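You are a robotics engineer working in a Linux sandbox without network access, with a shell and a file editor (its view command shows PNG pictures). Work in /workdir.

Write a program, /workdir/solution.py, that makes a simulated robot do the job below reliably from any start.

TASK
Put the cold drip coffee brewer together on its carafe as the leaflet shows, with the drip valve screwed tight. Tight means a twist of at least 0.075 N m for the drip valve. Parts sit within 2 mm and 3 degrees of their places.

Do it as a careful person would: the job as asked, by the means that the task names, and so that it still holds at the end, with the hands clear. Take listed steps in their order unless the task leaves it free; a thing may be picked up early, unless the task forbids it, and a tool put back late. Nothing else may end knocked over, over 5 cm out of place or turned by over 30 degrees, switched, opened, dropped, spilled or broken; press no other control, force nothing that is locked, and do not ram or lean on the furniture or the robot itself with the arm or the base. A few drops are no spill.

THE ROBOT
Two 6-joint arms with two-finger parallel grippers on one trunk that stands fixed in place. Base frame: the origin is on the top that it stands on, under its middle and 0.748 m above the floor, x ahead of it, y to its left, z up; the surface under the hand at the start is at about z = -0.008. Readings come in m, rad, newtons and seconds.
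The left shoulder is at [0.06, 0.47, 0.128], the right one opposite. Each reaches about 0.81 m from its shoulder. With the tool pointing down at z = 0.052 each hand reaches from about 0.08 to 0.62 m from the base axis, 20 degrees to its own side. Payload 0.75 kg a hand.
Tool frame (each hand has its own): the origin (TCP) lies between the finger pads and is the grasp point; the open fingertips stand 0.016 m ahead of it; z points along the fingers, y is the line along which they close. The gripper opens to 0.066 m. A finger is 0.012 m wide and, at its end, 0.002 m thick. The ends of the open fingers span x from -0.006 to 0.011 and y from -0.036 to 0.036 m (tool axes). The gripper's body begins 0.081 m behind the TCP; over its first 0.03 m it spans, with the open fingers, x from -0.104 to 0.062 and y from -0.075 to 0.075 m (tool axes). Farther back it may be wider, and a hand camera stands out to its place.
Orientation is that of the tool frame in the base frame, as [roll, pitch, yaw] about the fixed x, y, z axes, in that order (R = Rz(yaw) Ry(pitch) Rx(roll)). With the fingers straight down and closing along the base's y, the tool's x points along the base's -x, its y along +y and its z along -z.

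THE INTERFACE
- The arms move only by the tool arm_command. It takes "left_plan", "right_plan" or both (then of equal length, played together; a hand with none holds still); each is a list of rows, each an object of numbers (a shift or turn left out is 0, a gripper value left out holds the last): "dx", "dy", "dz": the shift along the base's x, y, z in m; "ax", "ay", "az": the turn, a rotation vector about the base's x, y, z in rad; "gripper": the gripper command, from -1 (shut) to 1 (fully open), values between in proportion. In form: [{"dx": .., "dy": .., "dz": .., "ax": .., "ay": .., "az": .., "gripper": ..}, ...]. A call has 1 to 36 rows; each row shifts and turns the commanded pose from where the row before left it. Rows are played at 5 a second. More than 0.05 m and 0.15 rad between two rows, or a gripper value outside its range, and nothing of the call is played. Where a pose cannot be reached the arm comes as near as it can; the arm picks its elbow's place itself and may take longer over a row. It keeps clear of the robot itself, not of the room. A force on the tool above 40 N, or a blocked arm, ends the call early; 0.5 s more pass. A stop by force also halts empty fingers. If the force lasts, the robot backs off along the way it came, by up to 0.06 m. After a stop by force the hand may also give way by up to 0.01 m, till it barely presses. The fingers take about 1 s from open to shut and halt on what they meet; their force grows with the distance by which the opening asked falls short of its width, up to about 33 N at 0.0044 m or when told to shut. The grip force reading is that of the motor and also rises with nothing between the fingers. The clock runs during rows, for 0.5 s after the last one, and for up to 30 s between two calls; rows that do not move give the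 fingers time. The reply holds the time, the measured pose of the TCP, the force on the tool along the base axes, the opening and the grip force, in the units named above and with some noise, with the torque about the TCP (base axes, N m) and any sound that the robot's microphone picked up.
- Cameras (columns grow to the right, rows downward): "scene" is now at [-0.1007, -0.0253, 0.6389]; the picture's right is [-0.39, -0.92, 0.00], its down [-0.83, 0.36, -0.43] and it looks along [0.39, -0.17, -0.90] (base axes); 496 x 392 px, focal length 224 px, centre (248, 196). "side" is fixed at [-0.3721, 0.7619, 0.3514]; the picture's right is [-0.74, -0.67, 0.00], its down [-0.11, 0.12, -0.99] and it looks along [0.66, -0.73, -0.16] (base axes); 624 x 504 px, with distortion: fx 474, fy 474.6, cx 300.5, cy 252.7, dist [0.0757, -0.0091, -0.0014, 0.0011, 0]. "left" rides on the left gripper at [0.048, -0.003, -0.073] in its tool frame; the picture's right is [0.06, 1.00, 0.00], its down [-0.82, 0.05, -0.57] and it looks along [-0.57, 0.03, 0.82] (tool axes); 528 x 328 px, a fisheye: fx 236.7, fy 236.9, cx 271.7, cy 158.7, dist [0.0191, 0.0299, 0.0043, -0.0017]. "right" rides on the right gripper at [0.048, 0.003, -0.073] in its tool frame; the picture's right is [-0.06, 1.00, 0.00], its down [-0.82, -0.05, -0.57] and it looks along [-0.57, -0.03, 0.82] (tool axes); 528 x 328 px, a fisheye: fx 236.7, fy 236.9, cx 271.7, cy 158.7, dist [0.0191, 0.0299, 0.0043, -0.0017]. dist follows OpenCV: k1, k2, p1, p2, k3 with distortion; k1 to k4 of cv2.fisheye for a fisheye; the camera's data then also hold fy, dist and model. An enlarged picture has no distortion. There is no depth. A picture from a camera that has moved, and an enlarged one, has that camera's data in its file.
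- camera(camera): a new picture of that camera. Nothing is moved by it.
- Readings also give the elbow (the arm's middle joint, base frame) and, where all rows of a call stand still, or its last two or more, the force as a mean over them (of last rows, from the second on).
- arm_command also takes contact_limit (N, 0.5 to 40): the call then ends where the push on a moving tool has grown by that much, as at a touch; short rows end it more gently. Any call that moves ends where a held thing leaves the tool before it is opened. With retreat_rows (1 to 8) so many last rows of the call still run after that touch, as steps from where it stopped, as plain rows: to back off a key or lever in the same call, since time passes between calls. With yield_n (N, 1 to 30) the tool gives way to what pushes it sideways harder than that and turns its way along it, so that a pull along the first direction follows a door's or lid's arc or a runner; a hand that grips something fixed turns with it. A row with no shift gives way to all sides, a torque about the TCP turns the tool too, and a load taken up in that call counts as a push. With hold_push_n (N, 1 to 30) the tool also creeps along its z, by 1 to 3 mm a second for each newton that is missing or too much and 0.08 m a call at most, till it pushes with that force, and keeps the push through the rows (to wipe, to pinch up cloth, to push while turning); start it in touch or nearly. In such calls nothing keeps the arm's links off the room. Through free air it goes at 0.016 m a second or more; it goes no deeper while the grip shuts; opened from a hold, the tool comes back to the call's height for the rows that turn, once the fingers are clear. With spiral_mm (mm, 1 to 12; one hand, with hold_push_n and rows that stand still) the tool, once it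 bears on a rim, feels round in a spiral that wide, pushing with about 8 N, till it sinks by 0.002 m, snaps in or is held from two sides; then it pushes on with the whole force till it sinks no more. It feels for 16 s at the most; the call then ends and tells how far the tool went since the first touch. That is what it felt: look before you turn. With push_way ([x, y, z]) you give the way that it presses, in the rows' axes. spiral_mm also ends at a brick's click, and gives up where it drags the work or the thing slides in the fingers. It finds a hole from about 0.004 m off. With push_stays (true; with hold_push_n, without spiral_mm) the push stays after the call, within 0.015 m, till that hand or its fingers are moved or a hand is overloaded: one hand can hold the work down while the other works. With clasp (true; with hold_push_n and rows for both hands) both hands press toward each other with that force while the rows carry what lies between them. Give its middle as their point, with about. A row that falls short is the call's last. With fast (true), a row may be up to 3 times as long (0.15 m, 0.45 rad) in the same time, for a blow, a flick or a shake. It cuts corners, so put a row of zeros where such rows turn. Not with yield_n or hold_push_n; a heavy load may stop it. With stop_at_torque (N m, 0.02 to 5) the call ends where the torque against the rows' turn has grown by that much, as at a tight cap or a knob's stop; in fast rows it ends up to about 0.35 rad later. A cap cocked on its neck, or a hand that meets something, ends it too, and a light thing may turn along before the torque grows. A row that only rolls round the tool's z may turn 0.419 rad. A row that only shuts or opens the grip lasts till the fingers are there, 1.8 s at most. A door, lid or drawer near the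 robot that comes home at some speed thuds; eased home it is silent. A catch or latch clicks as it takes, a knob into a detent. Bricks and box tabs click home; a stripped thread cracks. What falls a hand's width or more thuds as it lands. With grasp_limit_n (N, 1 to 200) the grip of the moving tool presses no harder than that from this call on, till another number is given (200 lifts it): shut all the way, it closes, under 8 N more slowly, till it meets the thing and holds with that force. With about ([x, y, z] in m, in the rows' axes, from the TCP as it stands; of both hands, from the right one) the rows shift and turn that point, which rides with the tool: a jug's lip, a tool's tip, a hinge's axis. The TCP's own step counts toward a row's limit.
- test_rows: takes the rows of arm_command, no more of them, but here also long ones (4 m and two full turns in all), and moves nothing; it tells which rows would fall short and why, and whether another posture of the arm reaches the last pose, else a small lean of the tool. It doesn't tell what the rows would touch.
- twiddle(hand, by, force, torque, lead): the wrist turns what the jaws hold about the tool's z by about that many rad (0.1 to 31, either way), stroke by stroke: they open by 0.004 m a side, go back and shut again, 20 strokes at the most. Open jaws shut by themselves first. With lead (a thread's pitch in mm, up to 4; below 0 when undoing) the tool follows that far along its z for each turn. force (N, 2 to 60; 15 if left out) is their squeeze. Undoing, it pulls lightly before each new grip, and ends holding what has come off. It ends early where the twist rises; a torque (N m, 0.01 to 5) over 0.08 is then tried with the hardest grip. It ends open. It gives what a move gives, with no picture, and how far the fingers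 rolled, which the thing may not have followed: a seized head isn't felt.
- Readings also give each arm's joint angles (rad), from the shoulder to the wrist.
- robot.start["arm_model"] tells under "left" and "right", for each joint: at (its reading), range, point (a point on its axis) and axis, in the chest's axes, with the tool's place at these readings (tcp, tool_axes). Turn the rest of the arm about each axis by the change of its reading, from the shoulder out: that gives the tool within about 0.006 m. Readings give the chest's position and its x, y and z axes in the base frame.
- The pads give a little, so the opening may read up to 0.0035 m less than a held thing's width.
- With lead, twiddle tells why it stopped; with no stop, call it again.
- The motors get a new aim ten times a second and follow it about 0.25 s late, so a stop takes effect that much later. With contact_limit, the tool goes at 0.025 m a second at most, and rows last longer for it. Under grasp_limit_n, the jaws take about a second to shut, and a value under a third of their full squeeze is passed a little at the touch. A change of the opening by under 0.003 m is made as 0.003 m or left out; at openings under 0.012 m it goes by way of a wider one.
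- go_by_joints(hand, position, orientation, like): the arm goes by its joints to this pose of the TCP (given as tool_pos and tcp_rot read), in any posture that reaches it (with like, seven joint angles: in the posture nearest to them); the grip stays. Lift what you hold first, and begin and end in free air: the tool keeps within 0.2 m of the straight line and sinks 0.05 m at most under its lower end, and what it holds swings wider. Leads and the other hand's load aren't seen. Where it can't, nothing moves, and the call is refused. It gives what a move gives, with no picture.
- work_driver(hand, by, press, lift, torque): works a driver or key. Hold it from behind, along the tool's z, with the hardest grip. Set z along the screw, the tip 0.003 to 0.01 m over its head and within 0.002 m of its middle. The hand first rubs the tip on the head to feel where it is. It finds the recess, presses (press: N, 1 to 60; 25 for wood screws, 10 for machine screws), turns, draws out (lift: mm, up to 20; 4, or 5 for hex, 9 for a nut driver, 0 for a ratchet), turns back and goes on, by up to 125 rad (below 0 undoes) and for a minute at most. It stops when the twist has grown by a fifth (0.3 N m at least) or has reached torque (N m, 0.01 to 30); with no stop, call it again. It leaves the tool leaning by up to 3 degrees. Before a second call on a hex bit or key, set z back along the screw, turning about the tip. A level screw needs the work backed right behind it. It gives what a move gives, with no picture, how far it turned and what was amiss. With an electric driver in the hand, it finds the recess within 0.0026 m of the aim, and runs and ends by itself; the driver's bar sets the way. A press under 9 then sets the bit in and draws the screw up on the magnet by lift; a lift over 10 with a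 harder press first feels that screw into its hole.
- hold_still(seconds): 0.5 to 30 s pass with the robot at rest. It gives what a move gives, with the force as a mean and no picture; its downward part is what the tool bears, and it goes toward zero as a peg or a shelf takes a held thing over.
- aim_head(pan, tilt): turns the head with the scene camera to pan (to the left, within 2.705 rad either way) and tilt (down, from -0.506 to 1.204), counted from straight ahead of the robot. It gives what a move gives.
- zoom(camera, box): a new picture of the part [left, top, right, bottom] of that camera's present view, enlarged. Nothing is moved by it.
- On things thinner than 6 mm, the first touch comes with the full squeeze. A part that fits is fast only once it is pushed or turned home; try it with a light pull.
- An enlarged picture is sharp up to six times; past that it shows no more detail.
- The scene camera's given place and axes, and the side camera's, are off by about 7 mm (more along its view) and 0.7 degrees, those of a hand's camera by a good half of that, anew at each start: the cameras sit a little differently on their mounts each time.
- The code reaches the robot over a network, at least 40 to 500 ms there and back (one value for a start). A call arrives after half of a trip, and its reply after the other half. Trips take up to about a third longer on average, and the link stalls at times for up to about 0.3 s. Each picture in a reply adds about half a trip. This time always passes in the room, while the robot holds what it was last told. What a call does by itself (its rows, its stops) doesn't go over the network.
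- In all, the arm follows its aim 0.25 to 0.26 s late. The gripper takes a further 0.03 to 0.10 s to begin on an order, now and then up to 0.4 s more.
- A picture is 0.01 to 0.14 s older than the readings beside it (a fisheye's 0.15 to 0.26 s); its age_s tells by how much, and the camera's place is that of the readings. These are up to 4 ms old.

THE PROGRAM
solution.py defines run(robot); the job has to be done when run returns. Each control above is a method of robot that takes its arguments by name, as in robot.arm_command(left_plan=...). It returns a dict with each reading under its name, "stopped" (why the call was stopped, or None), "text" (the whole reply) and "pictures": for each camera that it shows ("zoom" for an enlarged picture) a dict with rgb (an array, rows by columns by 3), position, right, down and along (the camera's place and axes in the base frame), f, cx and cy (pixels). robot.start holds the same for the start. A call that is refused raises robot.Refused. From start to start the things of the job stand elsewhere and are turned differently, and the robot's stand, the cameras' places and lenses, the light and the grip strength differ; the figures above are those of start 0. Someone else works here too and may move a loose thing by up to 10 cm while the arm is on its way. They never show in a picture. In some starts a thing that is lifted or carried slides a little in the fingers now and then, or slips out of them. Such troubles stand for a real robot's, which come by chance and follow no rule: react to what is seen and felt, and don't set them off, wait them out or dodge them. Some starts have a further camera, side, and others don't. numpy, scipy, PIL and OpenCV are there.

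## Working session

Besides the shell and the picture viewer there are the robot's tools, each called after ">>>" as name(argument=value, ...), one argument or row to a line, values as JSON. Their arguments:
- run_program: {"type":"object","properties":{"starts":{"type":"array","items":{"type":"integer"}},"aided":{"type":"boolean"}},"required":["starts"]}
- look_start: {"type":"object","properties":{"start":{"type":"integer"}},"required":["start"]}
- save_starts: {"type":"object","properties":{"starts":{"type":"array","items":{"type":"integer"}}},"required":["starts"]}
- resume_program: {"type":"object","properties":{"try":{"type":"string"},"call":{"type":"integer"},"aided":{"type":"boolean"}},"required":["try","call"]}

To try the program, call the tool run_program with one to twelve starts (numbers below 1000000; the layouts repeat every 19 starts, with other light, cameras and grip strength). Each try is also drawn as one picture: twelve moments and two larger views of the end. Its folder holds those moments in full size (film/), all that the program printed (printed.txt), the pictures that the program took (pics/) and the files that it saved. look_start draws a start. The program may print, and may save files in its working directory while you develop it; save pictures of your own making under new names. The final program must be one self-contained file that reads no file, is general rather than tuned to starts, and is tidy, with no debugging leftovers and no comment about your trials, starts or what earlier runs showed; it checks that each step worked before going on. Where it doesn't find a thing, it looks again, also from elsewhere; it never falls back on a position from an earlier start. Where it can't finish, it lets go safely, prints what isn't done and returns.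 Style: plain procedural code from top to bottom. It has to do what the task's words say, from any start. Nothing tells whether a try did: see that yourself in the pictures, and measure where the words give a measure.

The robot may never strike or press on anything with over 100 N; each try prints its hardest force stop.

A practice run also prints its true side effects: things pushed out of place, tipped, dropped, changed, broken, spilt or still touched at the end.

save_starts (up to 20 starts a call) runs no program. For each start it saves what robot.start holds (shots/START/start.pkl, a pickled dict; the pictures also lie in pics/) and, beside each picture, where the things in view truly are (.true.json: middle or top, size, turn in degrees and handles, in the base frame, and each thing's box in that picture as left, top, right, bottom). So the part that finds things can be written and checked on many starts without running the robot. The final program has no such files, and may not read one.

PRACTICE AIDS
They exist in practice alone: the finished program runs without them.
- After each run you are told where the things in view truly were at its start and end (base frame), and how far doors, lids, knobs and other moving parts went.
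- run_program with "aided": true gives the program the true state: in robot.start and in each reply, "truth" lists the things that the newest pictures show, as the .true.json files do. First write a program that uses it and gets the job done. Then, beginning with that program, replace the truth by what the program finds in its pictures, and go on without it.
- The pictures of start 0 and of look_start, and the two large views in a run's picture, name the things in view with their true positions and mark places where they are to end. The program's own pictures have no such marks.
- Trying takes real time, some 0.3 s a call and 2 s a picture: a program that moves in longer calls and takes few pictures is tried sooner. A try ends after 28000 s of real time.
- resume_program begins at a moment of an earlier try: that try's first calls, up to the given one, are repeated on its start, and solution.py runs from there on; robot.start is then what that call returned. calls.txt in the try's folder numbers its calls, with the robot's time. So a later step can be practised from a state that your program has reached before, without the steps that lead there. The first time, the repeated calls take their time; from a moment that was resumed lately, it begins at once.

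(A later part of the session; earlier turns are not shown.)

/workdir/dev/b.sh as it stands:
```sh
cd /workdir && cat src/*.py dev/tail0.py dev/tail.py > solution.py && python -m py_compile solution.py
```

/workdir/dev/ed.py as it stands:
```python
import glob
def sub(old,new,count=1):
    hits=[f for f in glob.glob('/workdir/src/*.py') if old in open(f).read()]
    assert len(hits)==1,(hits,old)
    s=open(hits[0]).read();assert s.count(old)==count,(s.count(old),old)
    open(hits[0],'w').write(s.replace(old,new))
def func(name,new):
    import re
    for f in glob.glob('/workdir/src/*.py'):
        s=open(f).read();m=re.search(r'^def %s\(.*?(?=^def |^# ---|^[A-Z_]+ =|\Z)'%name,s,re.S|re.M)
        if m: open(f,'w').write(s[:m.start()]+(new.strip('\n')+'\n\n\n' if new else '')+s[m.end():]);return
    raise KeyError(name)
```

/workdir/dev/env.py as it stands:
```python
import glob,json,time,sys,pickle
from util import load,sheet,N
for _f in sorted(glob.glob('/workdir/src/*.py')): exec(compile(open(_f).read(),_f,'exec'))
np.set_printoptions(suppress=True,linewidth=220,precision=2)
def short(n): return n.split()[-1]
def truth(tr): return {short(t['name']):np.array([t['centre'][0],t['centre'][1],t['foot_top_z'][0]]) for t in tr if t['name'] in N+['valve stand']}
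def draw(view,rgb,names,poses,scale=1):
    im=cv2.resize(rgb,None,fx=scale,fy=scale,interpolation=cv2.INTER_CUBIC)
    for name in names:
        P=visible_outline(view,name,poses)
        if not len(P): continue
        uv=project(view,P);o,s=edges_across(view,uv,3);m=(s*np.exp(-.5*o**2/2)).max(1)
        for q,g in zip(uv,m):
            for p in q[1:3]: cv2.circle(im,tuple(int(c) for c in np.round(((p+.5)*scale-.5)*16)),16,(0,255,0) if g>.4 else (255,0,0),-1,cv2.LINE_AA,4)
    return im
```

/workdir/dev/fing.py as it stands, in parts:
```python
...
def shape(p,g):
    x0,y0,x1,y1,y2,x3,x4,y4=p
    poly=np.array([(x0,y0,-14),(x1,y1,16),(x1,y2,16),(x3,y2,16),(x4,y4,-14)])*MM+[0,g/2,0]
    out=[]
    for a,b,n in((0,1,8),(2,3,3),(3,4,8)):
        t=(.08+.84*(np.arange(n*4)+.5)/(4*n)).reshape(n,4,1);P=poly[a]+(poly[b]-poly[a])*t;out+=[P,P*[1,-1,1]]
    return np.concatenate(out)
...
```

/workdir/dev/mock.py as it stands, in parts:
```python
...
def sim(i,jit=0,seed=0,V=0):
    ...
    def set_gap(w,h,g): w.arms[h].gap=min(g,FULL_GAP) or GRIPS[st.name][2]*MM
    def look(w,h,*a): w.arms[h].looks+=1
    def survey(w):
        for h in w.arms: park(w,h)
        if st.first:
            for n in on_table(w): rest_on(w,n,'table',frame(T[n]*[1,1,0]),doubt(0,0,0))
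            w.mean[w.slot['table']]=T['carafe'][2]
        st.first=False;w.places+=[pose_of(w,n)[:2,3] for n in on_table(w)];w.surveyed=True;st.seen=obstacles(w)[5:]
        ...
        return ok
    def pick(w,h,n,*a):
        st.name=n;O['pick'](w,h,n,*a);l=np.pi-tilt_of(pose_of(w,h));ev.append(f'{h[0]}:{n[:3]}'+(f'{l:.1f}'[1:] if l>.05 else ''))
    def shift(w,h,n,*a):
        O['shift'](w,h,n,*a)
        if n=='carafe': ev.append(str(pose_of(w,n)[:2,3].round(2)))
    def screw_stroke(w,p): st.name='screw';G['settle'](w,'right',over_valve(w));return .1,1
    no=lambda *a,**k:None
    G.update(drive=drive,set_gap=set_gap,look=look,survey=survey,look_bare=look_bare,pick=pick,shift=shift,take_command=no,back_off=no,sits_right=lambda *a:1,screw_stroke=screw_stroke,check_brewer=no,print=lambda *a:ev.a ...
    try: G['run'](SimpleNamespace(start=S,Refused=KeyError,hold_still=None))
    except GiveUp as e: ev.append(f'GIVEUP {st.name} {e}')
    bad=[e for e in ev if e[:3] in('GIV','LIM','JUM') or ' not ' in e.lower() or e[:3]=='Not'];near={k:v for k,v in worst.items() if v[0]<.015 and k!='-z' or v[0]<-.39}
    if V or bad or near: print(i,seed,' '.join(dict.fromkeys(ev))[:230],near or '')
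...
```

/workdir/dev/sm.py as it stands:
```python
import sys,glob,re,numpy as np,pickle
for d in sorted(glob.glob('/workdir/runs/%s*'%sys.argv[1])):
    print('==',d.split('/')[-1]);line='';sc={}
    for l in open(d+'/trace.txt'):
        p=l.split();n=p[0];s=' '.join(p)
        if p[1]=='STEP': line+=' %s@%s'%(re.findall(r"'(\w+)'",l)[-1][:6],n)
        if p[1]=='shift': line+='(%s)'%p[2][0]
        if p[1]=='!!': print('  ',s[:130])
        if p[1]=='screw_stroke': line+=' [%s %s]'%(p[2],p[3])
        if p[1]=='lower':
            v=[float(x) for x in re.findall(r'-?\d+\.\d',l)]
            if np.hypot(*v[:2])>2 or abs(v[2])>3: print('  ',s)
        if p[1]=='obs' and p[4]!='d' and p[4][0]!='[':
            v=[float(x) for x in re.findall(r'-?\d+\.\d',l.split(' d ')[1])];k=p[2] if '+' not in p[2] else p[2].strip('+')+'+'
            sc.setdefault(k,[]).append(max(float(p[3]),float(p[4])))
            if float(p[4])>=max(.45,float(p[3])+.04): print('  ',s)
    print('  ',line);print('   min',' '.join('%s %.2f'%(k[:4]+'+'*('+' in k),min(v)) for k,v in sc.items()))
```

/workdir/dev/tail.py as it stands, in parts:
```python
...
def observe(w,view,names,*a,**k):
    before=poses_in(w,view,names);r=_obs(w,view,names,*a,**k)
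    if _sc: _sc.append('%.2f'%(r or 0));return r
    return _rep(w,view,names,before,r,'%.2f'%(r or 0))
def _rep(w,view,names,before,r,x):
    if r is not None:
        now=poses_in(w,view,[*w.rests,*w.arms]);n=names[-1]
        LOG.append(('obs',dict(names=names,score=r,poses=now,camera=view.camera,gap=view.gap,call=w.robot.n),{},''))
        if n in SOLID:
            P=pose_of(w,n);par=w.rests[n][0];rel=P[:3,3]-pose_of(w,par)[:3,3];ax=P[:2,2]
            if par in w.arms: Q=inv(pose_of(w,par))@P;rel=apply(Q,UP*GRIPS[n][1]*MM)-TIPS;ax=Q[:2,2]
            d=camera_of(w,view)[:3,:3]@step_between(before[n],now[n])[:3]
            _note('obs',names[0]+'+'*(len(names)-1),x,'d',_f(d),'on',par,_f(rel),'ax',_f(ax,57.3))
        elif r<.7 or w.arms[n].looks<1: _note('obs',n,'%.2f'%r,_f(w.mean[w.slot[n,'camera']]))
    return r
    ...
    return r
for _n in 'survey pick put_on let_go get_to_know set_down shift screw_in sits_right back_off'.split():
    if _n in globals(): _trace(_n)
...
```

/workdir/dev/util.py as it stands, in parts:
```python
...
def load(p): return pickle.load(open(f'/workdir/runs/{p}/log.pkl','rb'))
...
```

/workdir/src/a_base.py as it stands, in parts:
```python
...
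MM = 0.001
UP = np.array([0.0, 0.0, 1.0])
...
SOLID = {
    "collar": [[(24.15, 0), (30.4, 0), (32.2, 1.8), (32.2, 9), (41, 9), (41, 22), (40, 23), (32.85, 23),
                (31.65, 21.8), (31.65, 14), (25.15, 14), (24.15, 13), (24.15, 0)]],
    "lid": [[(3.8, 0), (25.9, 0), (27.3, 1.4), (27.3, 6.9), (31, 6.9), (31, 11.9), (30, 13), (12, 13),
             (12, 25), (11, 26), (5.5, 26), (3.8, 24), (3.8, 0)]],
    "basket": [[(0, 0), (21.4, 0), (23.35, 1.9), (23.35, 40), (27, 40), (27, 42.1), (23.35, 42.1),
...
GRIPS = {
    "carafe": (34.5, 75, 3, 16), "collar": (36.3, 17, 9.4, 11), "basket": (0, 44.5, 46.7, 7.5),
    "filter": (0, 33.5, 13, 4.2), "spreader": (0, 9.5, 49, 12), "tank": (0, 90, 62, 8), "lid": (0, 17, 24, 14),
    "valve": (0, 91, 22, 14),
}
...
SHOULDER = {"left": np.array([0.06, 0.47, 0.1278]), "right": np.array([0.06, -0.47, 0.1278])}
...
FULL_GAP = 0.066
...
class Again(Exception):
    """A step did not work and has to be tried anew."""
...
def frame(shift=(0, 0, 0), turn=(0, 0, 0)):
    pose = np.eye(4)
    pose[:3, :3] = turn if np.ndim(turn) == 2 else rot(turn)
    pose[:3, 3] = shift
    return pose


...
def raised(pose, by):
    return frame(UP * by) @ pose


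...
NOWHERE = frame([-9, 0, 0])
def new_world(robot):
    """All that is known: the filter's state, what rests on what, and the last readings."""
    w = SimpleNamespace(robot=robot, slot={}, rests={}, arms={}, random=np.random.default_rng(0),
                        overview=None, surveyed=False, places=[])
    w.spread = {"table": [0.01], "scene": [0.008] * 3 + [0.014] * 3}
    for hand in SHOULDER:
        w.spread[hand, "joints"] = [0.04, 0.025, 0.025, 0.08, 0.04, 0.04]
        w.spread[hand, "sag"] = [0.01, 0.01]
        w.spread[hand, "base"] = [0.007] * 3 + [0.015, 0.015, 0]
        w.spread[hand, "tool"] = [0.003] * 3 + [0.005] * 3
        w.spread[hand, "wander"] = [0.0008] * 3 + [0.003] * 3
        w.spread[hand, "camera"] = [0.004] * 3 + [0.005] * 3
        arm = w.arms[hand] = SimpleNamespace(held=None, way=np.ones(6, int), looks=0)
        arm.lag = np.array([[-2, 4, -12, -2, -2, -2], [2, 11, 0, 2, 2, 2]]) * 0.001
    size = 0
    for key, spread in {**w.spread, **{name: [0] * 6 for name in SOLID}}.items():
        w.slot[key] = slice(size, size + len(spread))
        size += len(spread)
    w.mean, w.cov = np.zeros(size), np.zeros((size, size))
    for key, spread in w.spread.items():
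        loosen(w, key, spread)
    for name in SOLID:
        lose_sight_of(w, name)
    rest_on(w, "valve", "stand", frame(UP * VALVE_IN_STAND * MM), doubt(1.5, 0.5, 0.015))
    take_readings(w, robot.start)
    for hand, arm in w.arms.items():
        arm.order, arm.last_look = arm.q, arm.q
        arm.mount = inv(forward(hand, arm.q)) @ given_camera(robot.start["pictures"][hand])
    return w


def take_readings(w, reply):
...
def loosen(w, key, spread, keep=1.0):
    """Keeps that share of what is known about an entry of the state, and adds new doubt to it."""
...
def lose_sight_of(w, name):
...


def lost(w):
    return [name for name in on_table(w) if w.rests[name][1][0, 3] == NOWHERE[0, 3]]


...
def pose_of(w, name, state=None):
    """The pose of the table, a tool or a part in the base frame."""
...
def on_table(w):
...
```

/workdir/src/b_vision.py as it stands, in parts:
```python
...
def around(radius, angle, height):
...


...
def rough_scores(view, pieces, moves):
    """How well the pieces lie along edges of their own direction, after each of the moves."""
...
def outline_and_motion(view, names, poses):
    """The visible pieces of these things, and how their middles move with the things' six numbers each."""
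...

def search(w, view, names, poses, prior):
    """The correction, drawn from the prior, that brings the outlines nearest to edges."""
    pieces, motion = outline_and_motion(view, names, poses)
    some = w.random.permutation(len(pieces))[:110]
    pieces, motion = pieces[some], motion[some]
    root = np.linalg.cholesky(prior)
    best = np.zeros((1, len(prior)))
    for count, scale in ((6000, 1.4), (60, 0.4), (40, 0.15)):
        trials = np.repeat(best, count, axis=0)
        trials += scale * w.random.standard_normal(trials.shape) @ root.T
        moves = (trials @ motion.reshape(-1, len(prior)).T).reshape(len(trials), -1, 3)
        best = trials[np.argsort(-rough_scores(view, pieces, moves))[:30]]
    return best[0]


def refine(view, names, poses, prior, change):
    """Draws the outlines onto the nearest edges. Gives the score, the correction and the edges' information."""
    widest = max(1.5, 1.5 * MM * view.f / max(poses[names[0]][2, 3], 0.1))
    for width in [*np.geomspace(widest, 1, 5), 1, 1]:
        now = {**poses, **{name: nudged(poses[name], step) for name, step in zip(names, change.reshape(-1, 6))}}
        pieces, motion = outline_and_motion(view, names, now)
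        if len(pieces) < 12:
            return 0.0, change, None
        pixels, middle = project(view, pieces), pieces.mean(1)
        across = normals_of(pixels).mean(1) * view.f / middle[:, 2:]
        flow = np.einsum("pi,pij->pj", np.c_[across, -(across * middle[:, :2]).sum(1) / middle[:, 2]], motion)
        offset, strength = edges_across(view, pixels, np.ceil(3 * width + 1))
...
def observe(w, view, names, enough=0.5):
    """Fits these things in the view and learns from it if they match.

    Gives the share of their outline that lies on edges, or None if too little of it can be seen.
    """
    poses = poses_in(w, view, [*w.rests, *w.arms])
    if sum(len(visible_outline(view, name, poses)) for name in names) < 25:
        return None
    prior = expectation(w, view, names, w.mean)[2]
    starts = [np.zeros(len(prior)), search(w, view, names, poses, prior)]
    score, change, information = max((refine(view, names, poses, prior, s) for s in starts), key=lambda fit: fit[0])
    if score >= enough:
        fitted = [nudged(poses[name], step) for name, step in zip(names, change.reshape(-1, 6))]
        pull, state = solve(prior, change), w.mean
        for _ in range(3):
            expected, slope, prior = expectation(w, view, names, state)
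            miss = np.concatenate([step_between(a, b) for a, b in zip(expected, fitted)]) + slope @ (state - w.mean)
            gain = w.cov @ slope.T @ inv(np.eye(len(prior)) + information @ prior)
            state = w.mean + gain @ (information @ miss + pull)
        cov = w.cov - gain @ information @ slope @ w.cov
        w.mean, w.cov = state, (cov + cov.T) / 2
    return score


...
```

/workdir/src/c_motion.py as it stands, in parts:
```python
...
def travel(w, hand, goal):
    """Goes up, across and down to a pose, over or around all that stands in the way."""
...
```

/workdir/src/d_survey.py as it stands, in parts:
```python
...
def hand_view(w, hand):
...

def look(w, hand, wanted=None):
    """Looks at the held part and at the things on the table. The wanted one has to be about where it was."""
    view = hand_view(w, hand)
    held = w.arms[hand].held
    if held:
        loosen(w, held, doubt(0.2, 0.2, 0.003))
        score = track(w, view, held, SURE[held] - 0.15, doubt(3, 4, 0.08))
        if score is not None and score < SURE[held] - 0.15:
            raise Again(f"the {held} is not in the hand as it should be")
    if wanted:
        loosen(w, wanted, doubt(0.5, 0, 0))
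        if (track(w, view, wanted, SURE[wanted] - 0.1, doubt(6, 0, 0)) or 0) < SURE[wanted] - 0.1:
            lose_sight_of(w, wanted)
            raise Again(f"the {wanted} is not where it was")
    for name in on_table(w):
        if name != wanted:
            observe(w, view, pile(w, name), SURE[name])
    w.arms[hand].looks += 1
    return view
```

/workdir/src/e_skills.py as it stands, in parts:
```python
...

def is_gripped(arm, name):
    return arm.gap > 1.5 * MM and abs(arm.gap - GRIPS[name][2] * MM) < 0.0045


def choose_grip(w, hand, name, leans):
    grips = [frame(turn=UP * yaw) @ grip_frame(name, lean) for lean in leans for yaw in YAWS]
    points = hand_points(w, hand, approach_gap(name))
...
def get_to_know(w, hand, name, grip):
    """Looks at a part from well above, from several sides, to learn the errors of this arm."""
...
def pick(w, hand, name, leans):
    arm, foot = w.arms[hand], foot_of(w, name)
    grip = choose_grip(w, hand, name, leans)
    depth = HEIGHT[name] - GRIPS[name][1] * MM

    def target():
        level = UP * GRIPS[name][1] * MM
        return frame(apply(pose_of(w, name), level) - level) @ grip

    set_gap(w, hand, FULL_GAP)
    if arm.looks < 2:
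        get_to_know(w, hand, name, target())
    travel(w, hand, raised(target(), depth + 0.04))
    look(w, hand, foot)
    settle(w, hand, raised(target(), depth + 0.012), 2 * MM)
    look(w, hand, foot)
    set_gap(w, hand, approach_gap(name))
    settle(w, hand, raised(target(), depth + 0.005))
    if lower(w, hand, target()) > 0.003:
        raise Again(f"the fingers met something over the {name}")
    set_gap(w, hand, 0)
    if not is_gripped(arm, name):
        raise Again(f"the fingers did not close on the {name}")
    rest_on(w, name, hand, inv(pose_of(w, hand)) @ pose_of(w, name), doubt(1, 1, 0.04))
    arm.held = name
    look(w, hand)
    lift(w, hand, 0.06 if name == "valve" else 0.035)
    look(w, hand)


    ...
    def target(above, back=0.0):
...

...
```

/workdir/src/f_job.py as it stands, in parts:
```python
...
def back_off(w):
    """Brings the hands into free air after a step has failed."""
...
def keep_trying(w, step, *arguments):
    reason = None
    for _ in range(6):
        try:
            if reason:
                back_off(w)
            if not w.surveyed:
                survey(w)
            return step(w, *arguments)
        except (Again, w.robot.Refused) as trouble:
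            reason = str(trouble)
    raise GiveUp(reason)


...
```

View /workdir/m0.png

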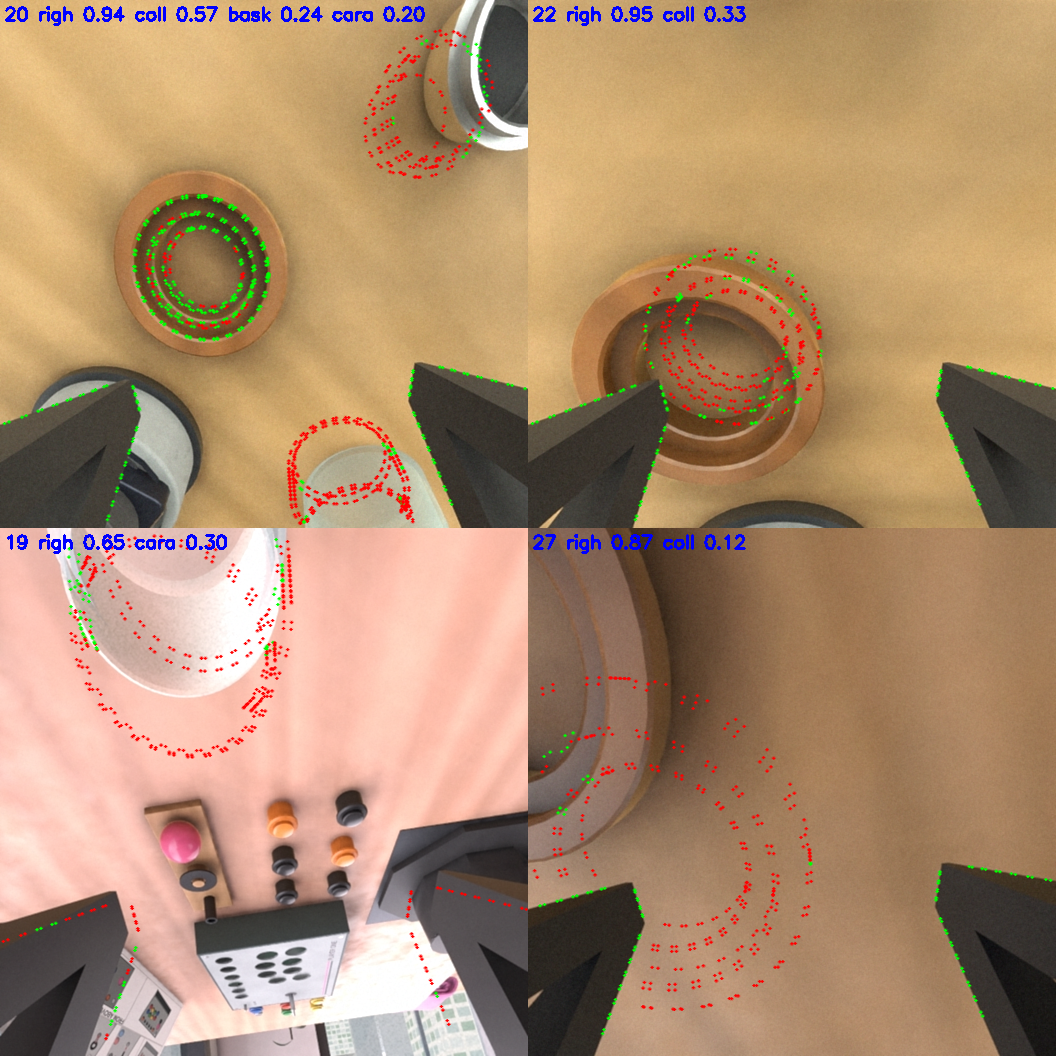

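```bash
cd /workdir/dev && cat > p8.py <<'E'
from ed import *
func('search','''
def search(w, view, names, poses, prior):
    """A few different corrections, likely under the prior, that bring the outlines near to edges."""
    pieces, motion = outline_and_motion(view, names, poses)
    some = w.random.permutation(len(pieces))[:140]
    pieces, motion = pieces[some], motion[some].reshape(-1, len(prior))
    root = np.linalg.cholesky(prior)
    modes = np.linalg.svd(motion @ root, full_matrices=False)[2][:6] @ root.T

    def moves(trials):
        return (trials @ (modes @ motion.T)).reshape(-1, len(pieces), 3)

    def rated(trials):
        return rough_scores(view, pieces, moves(trials)).reshape(trials.shape[:-1]) - 0.002 * (trials ** 2).sum(-1)

    trials = 1.3 * w.random.standard_normal((6000, 6))
    best = trials[np.argsort(-rated(trials))[:40]]
    for scale in (0.5, 0.3, 0.15):
        trials = best[:, None] + np.linspace(0, scale, 40)[:, None] * w.random.standard_normal((40, 40, 6))
        best = trials[np.arange(40), rated(trials).argmax(1)]
    chosen = []
    for trial in best[np.argsort(-rated(best))]:
        if all(norm(moves(trial - other), axis=2).mean() > 0.004 for other in chosen):
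            chosen.append(trial)
    return chosen[:4] @ modes
''')
sub('starts = [np.zeros(len(prior)), search(w, view, names, poses, prior)]','starts = [np.zeros(len(prior)), *search(w, view, names, poses, prior)]')
func('get_to_know','')
sub('''def look(w, hand''','''def get_to_know(w, hand):
    """Looks at several parts at once, from several sides, to learn the errors of an arm and its camera."""
    if w.arms[hand].known:
        return
    places = sorted((pose_of(w, name)[:3, 3] - SHOULDER[hand] * [1, 1, 0] for name in on_table(w)), key=norm)
    middle, matches = np.mean(places[:5], axis=0), 0
    bearing = np.arctan2(middle[1], middle[0])
    for turn, height in ((0, 0.24), (0.8, 0.2), (-0.8, 0.17)):
        over = SHOULDER[hand] * [1, 1, 0] + around(np.clip(norm(middle), 0.3, 0.5), bearing, height)
        travel(w, hand, frame(over, UP * (bearing + turn)) @ frame([-0.05, 0, 0], [0, np.pi, 0]))
        matches += (observe(w, hand_view(w, hand), on_table(w), 0.52) or 0) >= 0.52
    if matches < 2:
        w.surveyed = False
        raise Again(f"the {hand} hand does not see the parts where the head saw them")
    w.arms[hand].known = True


def look(w, hand''')
sub('''    w.arms[hand].looks += 1
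    return view
''','')
sub('''    if arm.looks < 2:
        get_to_know(w, hand, name, target())
''','')
sub('''    grip = choose_grip(w, hand, name, leans)
''','''    set_gap(w, hand, FULL_GAP)
    get_to_know(w, hand)
    grip = choose_grip(w, hand, name, leans)
''')
sub('''    set_gap(w, hand, FULL_GAP)
    travel(w, hand, raised(target(), depth''','''    travel(w, hand, raised(target(), depth''')
sub(', looks=0)',')')
sub('''    for key, spread in w.spread.items():
        loosen(w, key, spread)
    for name in SOLID:
        lose_sight_of(w, name)
''','''    w.rests = {name: ("table", NOWHERE) for name in SOLID}
    start_afresh(w)
''')
sub('slot={}, rests={}, arms={}, random=np.random.default_rng(0),\n                        overview=None, surveyed=False, places=[])','slot={}, arms={}, random=np.random.default_rng(0), overview=None, places=[])')
sub('''def lost(w):''','''def start_afresh(w):
    """Forgets where the things stand and what was learnt about the arms and cameras."""
    for key, spread in w.spread.items():
        loosen(w, key, spread, keep=0)
    for name in on_table(w):
        lose_sight_of(w, name)
    for arm in w.arms.values():
        arm.known = False


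def lost(w):''')
sub('''    for _ in range(6):
        try:
            if reason:
                back_off(w)
''','''    for attempt in range(8):
        try:
            if attempt:
                back_off(w)
            if attempt in (3, 6) and not any(arm.held for arm in w.arms.values()):
                start_afresh(w)
''')
sub('"collar": (36.3, 17, 9.4, 11), "basket": (0, 44.5,','"collar": (32.6, 6.5, 17, 14), "basket": (0, 44.2,')
sub('"spreader": (0, 9.5, 49, 12)','"spreader": (0, 7.5, 49, 10)');sub('(0, 17, 24, 14)','(0, 16, 24, 14)');sub('(0, 91, 22, 14)','(0, 88, 22, 14)')
func('is_gripped','''
def is_gripped(arm, name):
    """Whether the fingers rest on the part. The collar still holds if it has slid to its thinner upper wall."""
    width = GRIPS[name][2] * MM
    return max(1.5 * MM, width - (0.011 if name == "collar" else 0.0045)) < arm.gap < width + 0.0045
''')
s=open('tail.py').read().replace("w.arms[n].looks<1","not w.arms[n].known");open('tail.py','w').write(s)
s=open('mock.py').read().replace("w.arms[h].looks+=1","pass").replace("take_command=no,","take_command=no,hand_view=no,observe=lambda *a:1,");open('mock.py','w').write(s)
E
python p8.py; cat > r2.py <<'E'
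# replay survey + first hand look of logged runs
from env import *
import env
for run in sys.argv[1:]:
    C=[l for l in load(run) if l[0] not in('obs','drive')]
    Z=iter([l[2] for l in C if l[0]=='zoom'])
    w=new_world(SimpleNamespace(start=C[0][2],zoom=lambda **k:next(Z),aim_head=lambda **k:0));env.park=lambda *a:0
    t=time.time();survey(w);t1=time.time()
    i=[i for i,l in enumerate(C) if l[0]=='zoom'][12];take_readings(w,C[i-1][2]);h=C[i][1]['camera'];v=hand_view(w,h)
    n=min(on_table(w),key=lambda n:norm((pose_of(w,n)-pose_of(w,h))[:2,3]));m,c=w.mean.copy(),w.cov.copy()
    a=observe(w,v,[n]);w.mean,w.cov=m,c;t2=time.time()
    print(run,'%.0fs'%(t1-t),'fingers %.2f'%observe(w,v,[h]),n,'%.2f'%a,'joint %.2f'%observe(w,v,on_table(w)),'%.1fs'%(time.time()-t2))
E
python r2.py 022_start7 022_start8 & python mock.py 0 1 0 2 3 5 14 16 17 18; wait; bash b.sh
```

```text
022_start7 13s fingers 0.65 carafe 0.63 joint 0.57 1.1s
022_start8 14s fingers 0.94 collar 0.81 joint 0.78 1.8s
0 0 r:col r:bas l:fil.3 r:fil l:spr.3 r:spr r:tan r:lid r:val {'tea': (0.011, 'valve')}
2 0 r:car [ 0.12 -0.23] r:col l:bas.3 r:bas l:fil.2 r:fil l:spr.2 r:spr r:tan r:lid r:val 
3 0 r:car [ 0.14 -0.15] r:col r:bas l:fil.2 r:fil r:spr r:tan r:lid r:val 
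5 0 l:col.2 r:col r:bas l:fil.2 r:fil r:spr l:tan.3 r:tan.1 r:lid r:val 
14 0 l:col.3 r:col r:bas l:fil.3 r:fil r:spr r:tan r:lid r:val.1 
16 0 r:car [ 0.2 -0.3] l:col.2 r:col l:bas.2 r:bas l:fil.2 r:fil r:spr.2 r:tan r:lid r:val 
17 0 r:car [ 0.14 -0.14] l:col.2 r:col l:bas.3 r:bas l:fil.3 r:fil r:spr.2 r:tan r:lid r:val 
18 0 r:col r:bas l:fil.2 r:fil r:spr.2 r:tan r:lid r:val 
```

>>> run_program(
  starts=[8,10,11,12,13,14],
  aided=true,
)

```text
start 8: the program ran to its end; ended at 279 s after 205 calls; force stops 0; side effects: wj collar is still touched; picture: runs/023_start8/film.png
truly, at the start (base frame, m): glass carafe middle [0.071, -0.156, 0.034], turned -63.0 degrees; wooden collar middle [0.129, 0.014, 0.003], turned -146.0 degrees; grounds basket middle [0.261, -0.035, 0.018], turned 30.0 degrees; mesh filter middle [0.31, 0.045, 0.012], turned -96.0 degrees; drip spreader middle [0.317, 0.114, 0.0], turned -95.0 degrees; drip tank middle [0.28, -0.171, 0.045], turned 37.0 degrees; wooden tank lid middle [0.406, -0.177, 0.005], turned 117.0 degrees; drip valve middle [0.319, -0.335, 0.047], turned 78.0 degrees; valve stand middle [0.32, -0.335, 0.014], turned -102.0 degrees; brewer leaflet middle [0.579, -0.143, 0.124], turned -99.0 degrees; ball top middle [0.403, 0.258, 0.016], turned 82.0 degrees; small orange button middle [0.316, 0.278, 0.004], turned 82.0 degrees; small black button middle [0.256, 0.287, 0.004], turned 82.0 degrees; tea set leaflet middle [0.331, -0.627, 0.124], turned -98.0 degrees; small black button middle [0.325, 0.338, 0.004], turned 82.0 degrees; dust washer middle [0.413, 0.323, 0.013], turned 82.0 degrees
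truly, at the end (base frame, m): glass carafe middle [0.07, -0.157, 0.034], turned -63.0 degrees; wooden collar middle [0.247, -0.47, 0.277], turned -105.0 degrees; grounds basket middle [0.247, -0.471, 0.266], turned -32.0 degrees; mesh filter middle [0.31, 0.045, 0.012], turned -96.0 degrees; drip spreader middle [0.317, 0.114, 0.0], turned -95.0 degrees; drip tank middle [0.28, -0.171, 0.045], turned 37.0 degrees; wooden tank lid middle [0.406, -0.177, 0.005], turned 117.0 degrees; drip valve middle [0.319, -0.335, 0.047], turned 78.0 degrees; tea set leaflet middle [0.331, -0.627, 0.124], turned -98.0 degrees; small black button middle [0.274, 0.408, 0.004], turned 82.0 degrees; small black button middle [0.334, 0.399, 0.004], turned 82.0 degrees; small orange button middle [0.265, 0.347, 0.004], turned 82.0 degrees; small black button middle [0.325, 0.338, 0.004], turned 82.0 degrees; valve stand middle [0.32, -0.335, 0.014], turned -102.0 degrees; arcade stick case middle [0.387, 0.593, 0.037], turned -98.0 degrees; shaft sleeve middle [0.421, 0.381, 0.014], turned 82.0 degrees
Not done: fit the basket, fit the filter, fit the spreader, fit the tank, fit the lid, fit the valve, screw the valve tight (I cannot find the carafe).
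real 472 s, calls 373 s

start 10: the program ran to its end; ended at 660 s after 393 calls; force stops 0; side effects: none; picture: runs/023_start10/film.png
truly, at the start (base frame, m): glass carafe middle [0.409, -0.018, 0.041], turned -176.0 degrees; wooden collar middle [0.31, 0.168, 0.01], turned 73.0 degrees; grounds basket middle [0.259, -0.094, 0.024], turned 59.0 degrees; mesh filter middle [0.424, 0.104, 0.018], turned 135.0 degrees; drip spreader middle [0.265, 0.028, 0.007], turned -163.0 degrees; drip tank middle [0.357, -0.122, 0.051], turned 68.0 degrees; wooden tank lid middle [0.151, -0.146, 0.011], turned -28.0 degrees; drip valve middle [0.188, -0.293, 0.054], turned 88.0 degrees; ball top middle [0.389, 0.282, 0.023], turned 88.0 degrees; valve stand middle [0.189, -0.293, 0.021], turned -92.0 degrees; small orange button middle [0.3, 0.292, 0.011], turned 88.0 degrees; small black button middle [0.239, 0.294, 0.011], turned 88.0 degrees; brewer leaflet middle [0.609, -0.075, 0.131], turned -92.0 degrees; dust washer middle [0.391, 0.348, 0.019], turned 88.0 degrees; small black button middle [0.302, 0.353, 0.011], turned 88.0 degrees; peg board middle [0.391, 0.346, 0.011], turned -92.0 degrees
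truly, at the end (base frame, m): glass carafe middle [0.238, -0.209, 0.041], turned 102.0 degrees; wooden collar middle [0.239, -0.209, 0.087], turned -22.0 degrees; grounds basket middle [0.239, -0.209, 0.075], turned 48.0 degrees; mesh filter middle [0.238, -0.21, 0.072], turned -79.0 degrees; drip spreader middle [0.239, -0.209, 0.104], turned -132.0 degrees; drip tank middle [0.239, -0.209, 0.142], turned 48.0 degrees; wooden tank lid middle [0.239, -0.209, 0.201], turned 72.0 degrees; drip valve middle [0.239, -0.209, 0.182], turned -11.0 degrees; small black button middle [0.243, 0.416, 0.011], turned 88.0 degrees; small black button middle [0.304, 0.414, 0.011], turned 88.0 degrees; tea set leaflet middle [0.42, -0.605, 0.131], turned -92.0 degrees; small orange button middle [0.241, 0.355, 0.011], turned 88.0 degrees; small black button middle [0.302, 0.353, 0.011], turned 88.0 degrees; shaft sleeve middle [0.393, 0.406, 0.021], turned 88.0 degrees; arcade stick case middle [0.334, 0.613, 0.044], turned -92.0 degrees; dust washer middle [0.391, 0.348, 0.019], turned 88.0 degrees
The brewer is put together and its valve is tight.
real 788 s, calls 657 s

start 11: the program ran to its end; ended at 866 s after 476 calls; force stops 0; side effects: none; picture: runs/023_start11/film.png
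truly, at the start (base frame, m): glass carafe middle [0.159, 0.059, 0.033], turned 164.0 degrees; wooden collar middle [0.362, -0.086, 0.002], turned -71.0 degrees; grounds basket middle [0.352, 0.022, 0.016], turned -19.0 degrees; mesh filter middle [0.373, 0.156, 0.01], turned -66.0 degrees; drip spreader middle [0.161, 0.182, -0.001], turned -46.0 degrees; drip tank middle [0.209, -0.068, 0.043], turned 90.0 degrees; wooden tank lid middle [0.334, -0.204, 0.003], turned 169.0 degrees; drip valve middle [0.203, -0.306, 0.046], turned 114.0 degrees; ball top middle [0.413, 0.27, 0.015], turned 82.0 degrees; small orange button middle [0.326, 0.288, 0.003], turned 82.0 degrees; dust washer middle [0.422, 0.335, 0.011], turned 82.0 degrees; small black button middle [0.334, 0.349, 0.003], turned 82.0 degrees; small black button middle [0.265, 0.296, 0.003], turned 82.0 degrees; peg board middle [0.422, 0.333, 0.003], turned -98.0 degrees; shaft sleeve middle [0.43, 0.392, 0.013], turned 82.0 degrees; small orange button middle [0.274, 0.357, 0.003], turned 82.0 degrees
truly, at the end (base frame, m): glass carafe middle [0.122, -0.201, 0.033], turned 85.0 degrees; wooden collar middle [0.123, -0.2, 0.079], turned -48.0 degrees; grounds basket middle [0.123, -0.199, 0.067], turned -1.0 degrees; mesh filter middle [0.123, -0.2, 0.064], turned -99.0 degrees; drip spreader middle [0.123, -0.199, 0.096], turned -23.0 degrees; drip tank middle [0.123, -0.199, 0.134], turned -50.0 degrees; wooden tank lid middle [0.124, -0.198, 0.193], turned -23.0 degrees; drip valve middle [0.123, -0.199, 0.174], turned -32.0 degrees; tea set leaflet middle [0.354, -0.616, 0.123], turned -98.0 degrees; small black button middle [0.282, 0.417, 0.003], turned 82.0 degrees; small black button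 middle [0.342, 0.409, 0.003], turned 82.0 degrees; small orange button middle [0.274, 0.357, 0.003], turned 82.0 degrees; small black button middle [0.334, 0.349, 0.003], turned 82.0 degrees; small black button middle [0.265, 0.296, 0.003], turned 82.0 degrees; valve stand middle [0.203, -0.307, 0.013], turned -67.0 degrees; shaft sleeve middle [0.43, 0.392, 0.013], turned 82.0 degrees
The brewer is put together and its valve is tight.
real 1011 s, calls 875 s

start 12: the program ran to its end; ended at 662 s after 378 calls; force stops 0; side effects: none; picture: runs/023_start12/film.png
truly, at the start (base frame, m): glass carafe middle [0.112, -0.25, 0.035], turned -156.0 degrees; wooden collar middle [0.208, -0.007, 0.004], turned 90.0 degrees; grounds basket middle [0.39, -0.032, 0.019], turned 41.0 degrees; mesh filter middle [0.195, 0.102, 0.013], turned 31.0 degrees; drip spreader middle [0.428, -0.126, 0.001], turned -93.0 degrees; drip tank middle [0.333, -0.251, 0.046], turned -20.0 degrees; wooden tank lid middle [0.29, -0.139, 0.006], turned 83.0 degrees; drip valve middle [0.267, -0.375, 0.048], turned 74.0 degrees; arcade stick case middle [0.419, 0.561, 0.038], turned -101.0 degrees; small black button middle [0.359, 0.369, 0.005], turned 79.0 degrees; shaft sleeve middle [0.445, 0.348, 0.015], turned 79.0 degrees; small black button middle [0.299, 0.38, 0.005], turned 79.0 degrees; small black button middle [0.347, 0.309, 0.005], turned 79.0 degrees; dust washer middle [0.435, 0.291, 0.014], turned 79.0 degrees; small orange button middle [0.288, 0.32, 0.005], turned 79.0 degrees; peg board middle [0.434, 0.289, 0.005], turned -101.0 degrees
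truly, at the end (base frame, m): glass carafe middle [0.113, -0.252, 0.035], turned -159.0 degrees; wooden collar middle [0.113, -0.251, 0.081], turned 91.0 degrees; grounds basket middle [0.113, -0.251, 0.07], turned -105.0 degrees; mesh filter middle [0.113, -0.251, 0.067], turned 8.0 degrees; drip spreader middle [0.113, -0.251, 0.099], turned 162.0 degrees; drip tank middle [0.113, -0.251, 0.137], turned 152.0 degrees; wooden tank lid middle [0.114, -0.251, 0.196], turned -29.0 degrees; drip valve middle [0.113, -0.251, 0.176], turned -112.0 degrees; tea set leaflet middle [0.318, -0.656, 0.125], turned -101.0 degrees; valve stand middle [0.268, -0.375, 0.015], turned -107.0 degrees; small black button middle [0.299, 0.38, 0.005], turned 79.0 degrees; small black button middle [0.359, 0.369, 0.005], turned 79.0 degrees; small orange button middle [0.288, 0.32, 0.005], turned 79.0 degrees; arcade stick case middle [0.419, 0.561, 0.038], turned -101.0 degrees; small black button middle [0.347, 0.309, 0.005], turned 79.0 degrees; small black button middle [0.276, 0.26, 0.005], turned 79.0 degrees
The brewer is put together and its valve is tight.
real 834 s, calls 709 s

start 13: the program ran to its end; ended at 571 s after 356 calls; force stops 0; side effects: none; picture: runs/023_start13/film.png
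truly, at the start (base frame, m): glass carafe middle [0.383, -0.109, 0.036], turned -50.0 degrees; wooden collar middle [0.24, -0.166, 0.005], turned 8.0 degrees; grounds basket middle [0.283, -0.012, 0.019], turned -91.0 degrees; mesh filter middle [0.238, 0.074, 0.013], turned 80.0 degrees; drip spreader middle [0.187, -0.013, 0.002], turned 78.0 degrees; drip tank middle [0.372, -0.334, 0.046], turned 138.0 degrees; wooden tank lid middle [0.121, -0.109, 0.006], turned 2.0 degrees; drip valve middle [0.158, -0.309, 0.049], turned 62.0 degrees; ball top middle [0.415, 0.258, 0.018], turned 81.0 degrees; small orange button middle [0.328, 0.278, 0.006], turned 81.0 degrees; brewer leaflet middle [0.579, -0.079, 0.126], turned -97.0 degrees; valve stand middle [0.159, -0.309, 0.016], turned -118.0 degrees; small black button middle [0.268, 0.288, 0.006], turned 81.0 degrees; dust washer middle [0.425, 0.323, 0.014], turned 81.0 degrees; peg board middle [0.425, 0.321, 0.006], turned -99.0 degrees; small black button middle [0.338, 0.339, 0.006], turned 81.0 degrees
truly, at the end (base frame, m): glass carafe middle [0.345, -0.227, 0.036], turned -124.0 degrees; wooden collar middle [0.346, -0.226, 0.082], turned 12.0 degrees; grounds basket middle [0.346, -0.226, 0.07], turned -137.0 degrees; mesh filter middle [0.346, -0.226, 0.067], turned 154.0 degrees; drip spreader middle [0.347, -0.225, 0.099], turned 163.0 degrees; drip tank middle [0.347, -0.225, 0.137], turned 103.0 degrees; wooden tank lid middle [0.346, -0.226, 0.196], turned 33.0 degrees; drip valve middle [0.347, -0.225, 0.177], turned 107.0 degrees; tea set leaflet middle [0.334, -0.627, 0.126], turned -99.0 degrees; small black button middle [0.287, 0.409, 0.006], turned 81.0 degrees; small black button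 middle [0.347, 0.399, 0.006], turned 81.0 degrees; small orange button middle [0.277, 0.348, 0.006], turned 81.0 degrees; small black button middle [0.338, 0.339, 0.006], turned 81.0 degrees; arcade stick case middle [0.402, 0.593, 0.039], turned -99.0 degrees; small black button middle [0.268, 0.288, 0.006], turned 81.0 degrees; shaft sleeve middle [0.434, 0.38, 0.016], turned 81.0 degrees
The brewer is put together and its valve is tight.
real 803 s, calls 682 s

start 14: the program ran to its end; ended at 295 s after 255 calls; force stops 0; side effects: none; picture: runs/023_start14/film.png
truly, at the start (base frame, m): glass carafe middle [0.279, -0.215, 0.036], turned 155.0 degrees; wooden collar middle [0.176, 0.147, 0.005], turned 109.0 degrees; grounds basket middle [0.303, -0.07, 0.02], turned -171.0 degrees; mesh filter middle [0.447, 0.041, 0.014], turned -83.0 degrees; drip spreader middle [0.171, -0.116, 0.002], turned 152.0 degrees; drip tank middle [0.193, 0.006, 0.047], turned 65.0 degrees; wooden tank lid middle [0.396, -0.222, 0.007], turned -124.0 degrees; drip valve middle [0.168, -0.382, 0.049], turned 81.0 degrees; arcade stick case middle [0.388, 0.538, 0.039], turned -100.0 degrees; shaft sleeve middle [0.418, 0.325, 0.016], turned 80.0 degrees; small black button middle [0.331, 0.345, 0.006], turned 80.0 degrees; small black button middle [0.271, 0.355, 0.006], turned 80.0 degrees; dust washer middle [0.409, 0.268, 0.015], turned 80.0 degrees; small black button middle [0.321, 0.285, 0.006], turned 80.0 degrees; peg board middle [0.408, 0.266, 0.006], turned -100.0 degrees; small orange button middle [0.261, 0.295, 0.006], turned 80.0 degrees
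truly, at the end (base frame, m): glass carafe middle [0.279, -0.215, 0.036], turned 156.0 degrees; wooden collar middle [0.279, -0.215, 0.082], turned 63.0 degrees; grounds basket middle [0.279, -0.215, 0.071], turned 178.0 degrees; mesh filter middle [0.195, 0.106, 0.014], turned -134.0 degrees; drip spreader middle [0.171, -0.116, 0.002], turned 152.0 degrees; drip tank middle [0.193, 0.006, 0.047], turned 65.0 degrees; wooden tank lid middle [0.396, -0.222, 0.007], turned -124.0 degrees; drip valve middle [0.168, -0.382, 0.049], turned 81.0 degrees; tea set leaflet middle [0.308, -0.68, 0.126], turned -100.0 degrees; small black button middle [0.271, 0.355, 0.006], turned 80.0 degrees; valve stand middle [0.169, -0.382, 0.016], turned -99.0 degrees; arcade stick case middle [0.388, 0.538, 0.039], turned -100.0 degrees; small black button middle [0.331, 0.345, 0.006], turned 80.0 degrees; small orange button middle [0.261, 0.295, 0.006], turned 80.0 degrees; small black button middle [0.321, 0.285, 0.006], turned 80.0 degrees; shaft sleeve middle [0.418, 0.325, 0.016], turned 80.0 degrees
Not done: fit the filter, fit the spreader, fit the tank, fit the lid, fit the valve, screw the valve tight (there is no free place for the filter).
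real 334 s, calls 272 s
```

```bash
cd /workdir/dev && python sm.py 023
```

```text
== 023_start10
   72 obs collar 0.65 0.88 d [0.0 -0.9 -1.4] on left [1.4 -32.0 1.1] ax [-12.6 -2.8]
   100 obs collar 0.45 0.91 d [-0.4 1.0 -5.0] on right [0.4 -31.7 5.7] ax [0.9 -2.8]
    collar@2(r)(l) basket@117 filter@151(l) spread@215 tank@247 lid@278 valve@307 g@347 [5.29 -0.04] [5.29 -0.04] [5.29 -0.00] [3.30 0.22] clear_@391
   min cara 0.71 coll 0.86 cara+ 0.67 bask 0.86 filt 0.82 spre 0.89 tank 0.75 lid 0.85 stan+ 0.92 valv 0.86
== 023_start11
   127 !! Again('the filter is not where it was')
   188 lower [-1.8 -1.1 -1.6][-0.6 0.2 0.1] n=3
   324 !! Again('stopped in row 7 (right hand): the held thing left the tool; the commanded pose is now the measured one')
    collar@2(r) basket@86 filter@118(l)(l) spread@213(l) tank@276 lid@309 valve@382 g@424 [5.30 -0.07] [5.30 -0.03] [5.30 -0.05] [5.28 -0.03] [0.56 0.23] clear_@474
   min cara 0.55 coll 0.85 cara+ 0.56 bask 0.78 filt 0.28 spre 0.85 tank 0.67 lid 0.78 stan+ 0.86 valv 0.85
== 023_start12
   95 obs basket 0.83 0.87 d [-0.5 -1.6 -0.0] on right [2.1 -0.0 -1.2] ax [-0.8 -0.0]
   149 obs filter 0.82 0.90 d [0.1 0.2 -3.7] on right [-0.6 -0.1 3.2] ax [0.5 0.1]
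   166 obs filter 0.84 0.88 d [0.0 0.1 -0.3] on basket [-0.1 0.4 2.1] ax [0.2 0.3]
   239 !! Again('stopped in row 7 (right hand): the held thing left the tool; the commanded pose is now the measured one')
    collar@2 basket@59 filter@99(l) spread@166 tank@194 lid@226 valve@291 g@329 [5.29 -0.03] [5.28 -0.03] [5.29 -0.01] [5.28 -0.02] [0.27 0.16] clear_@376
   min coll 0.84 cara 0.70 cara+ 0.65 bask 0.83 filt 0.83 spre 0.82 tank 0.70 lid 0.83 stan+ 0.90 valv 0.73
== 023_start13
    collar@2(r) basket@81 filter@117(l) spread@185 tank@214 lid@248 valve@278 g@317 [5.29 -0.03] [5.29 -0.05] [5.28 -0.00] [3.94 0.16] clear_@355
   min cara 0.56 coll 0.86 cara+ 0.68 bask 0.82 filt 0.84 spre 0.84 tank 0.71 lid 0.85 stan+ 0.89 valv 0.73
== 023_start14
   67 lower [1.9 -0.7 0.9][0.1 -0.3 0.0] n=4
   109 lower [1.7 1.9 0.4][0.3 -0.3 0.5] n=4
   113 !! Again('there is no free place for the filter')
   132 !! Again('there is no free place for the filter')
   150 !! Again('there is no free place for the filter')
   169 !! Again('there is no free place for the filter')
   187 !! Again('there is no free place for the filter')
   206 !! Again('there is no free place for the filter')
   224 !! Again('there is no free place for the filter')
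   243 !! Again('there is no free place for the filter')
    collar@2 basket@57 filter@92(l)(l)(l)(l)(l)(l)(l)(l) clear_@243(l)
   min coll 0.85 cara 0.62 cara+ 0.84 bask 0.82 filt 0.82
== 023_start8
   66 lower [-0.1 -0.2 -3.1][0.2 -0.1 -0.0] n=5
   92 !! Again('the basket is not on the brewer')
   121 !! Again('the basket is not where it was')
   145 !! Again('the basket is not where it was')
   201 !! GiveUp('I cannot find the carafe')
    collar@2 basket@55(l)(l) clear_@201
   min coll 0.86 cara 0.64 cara+ 0.36 bask 0.27
```

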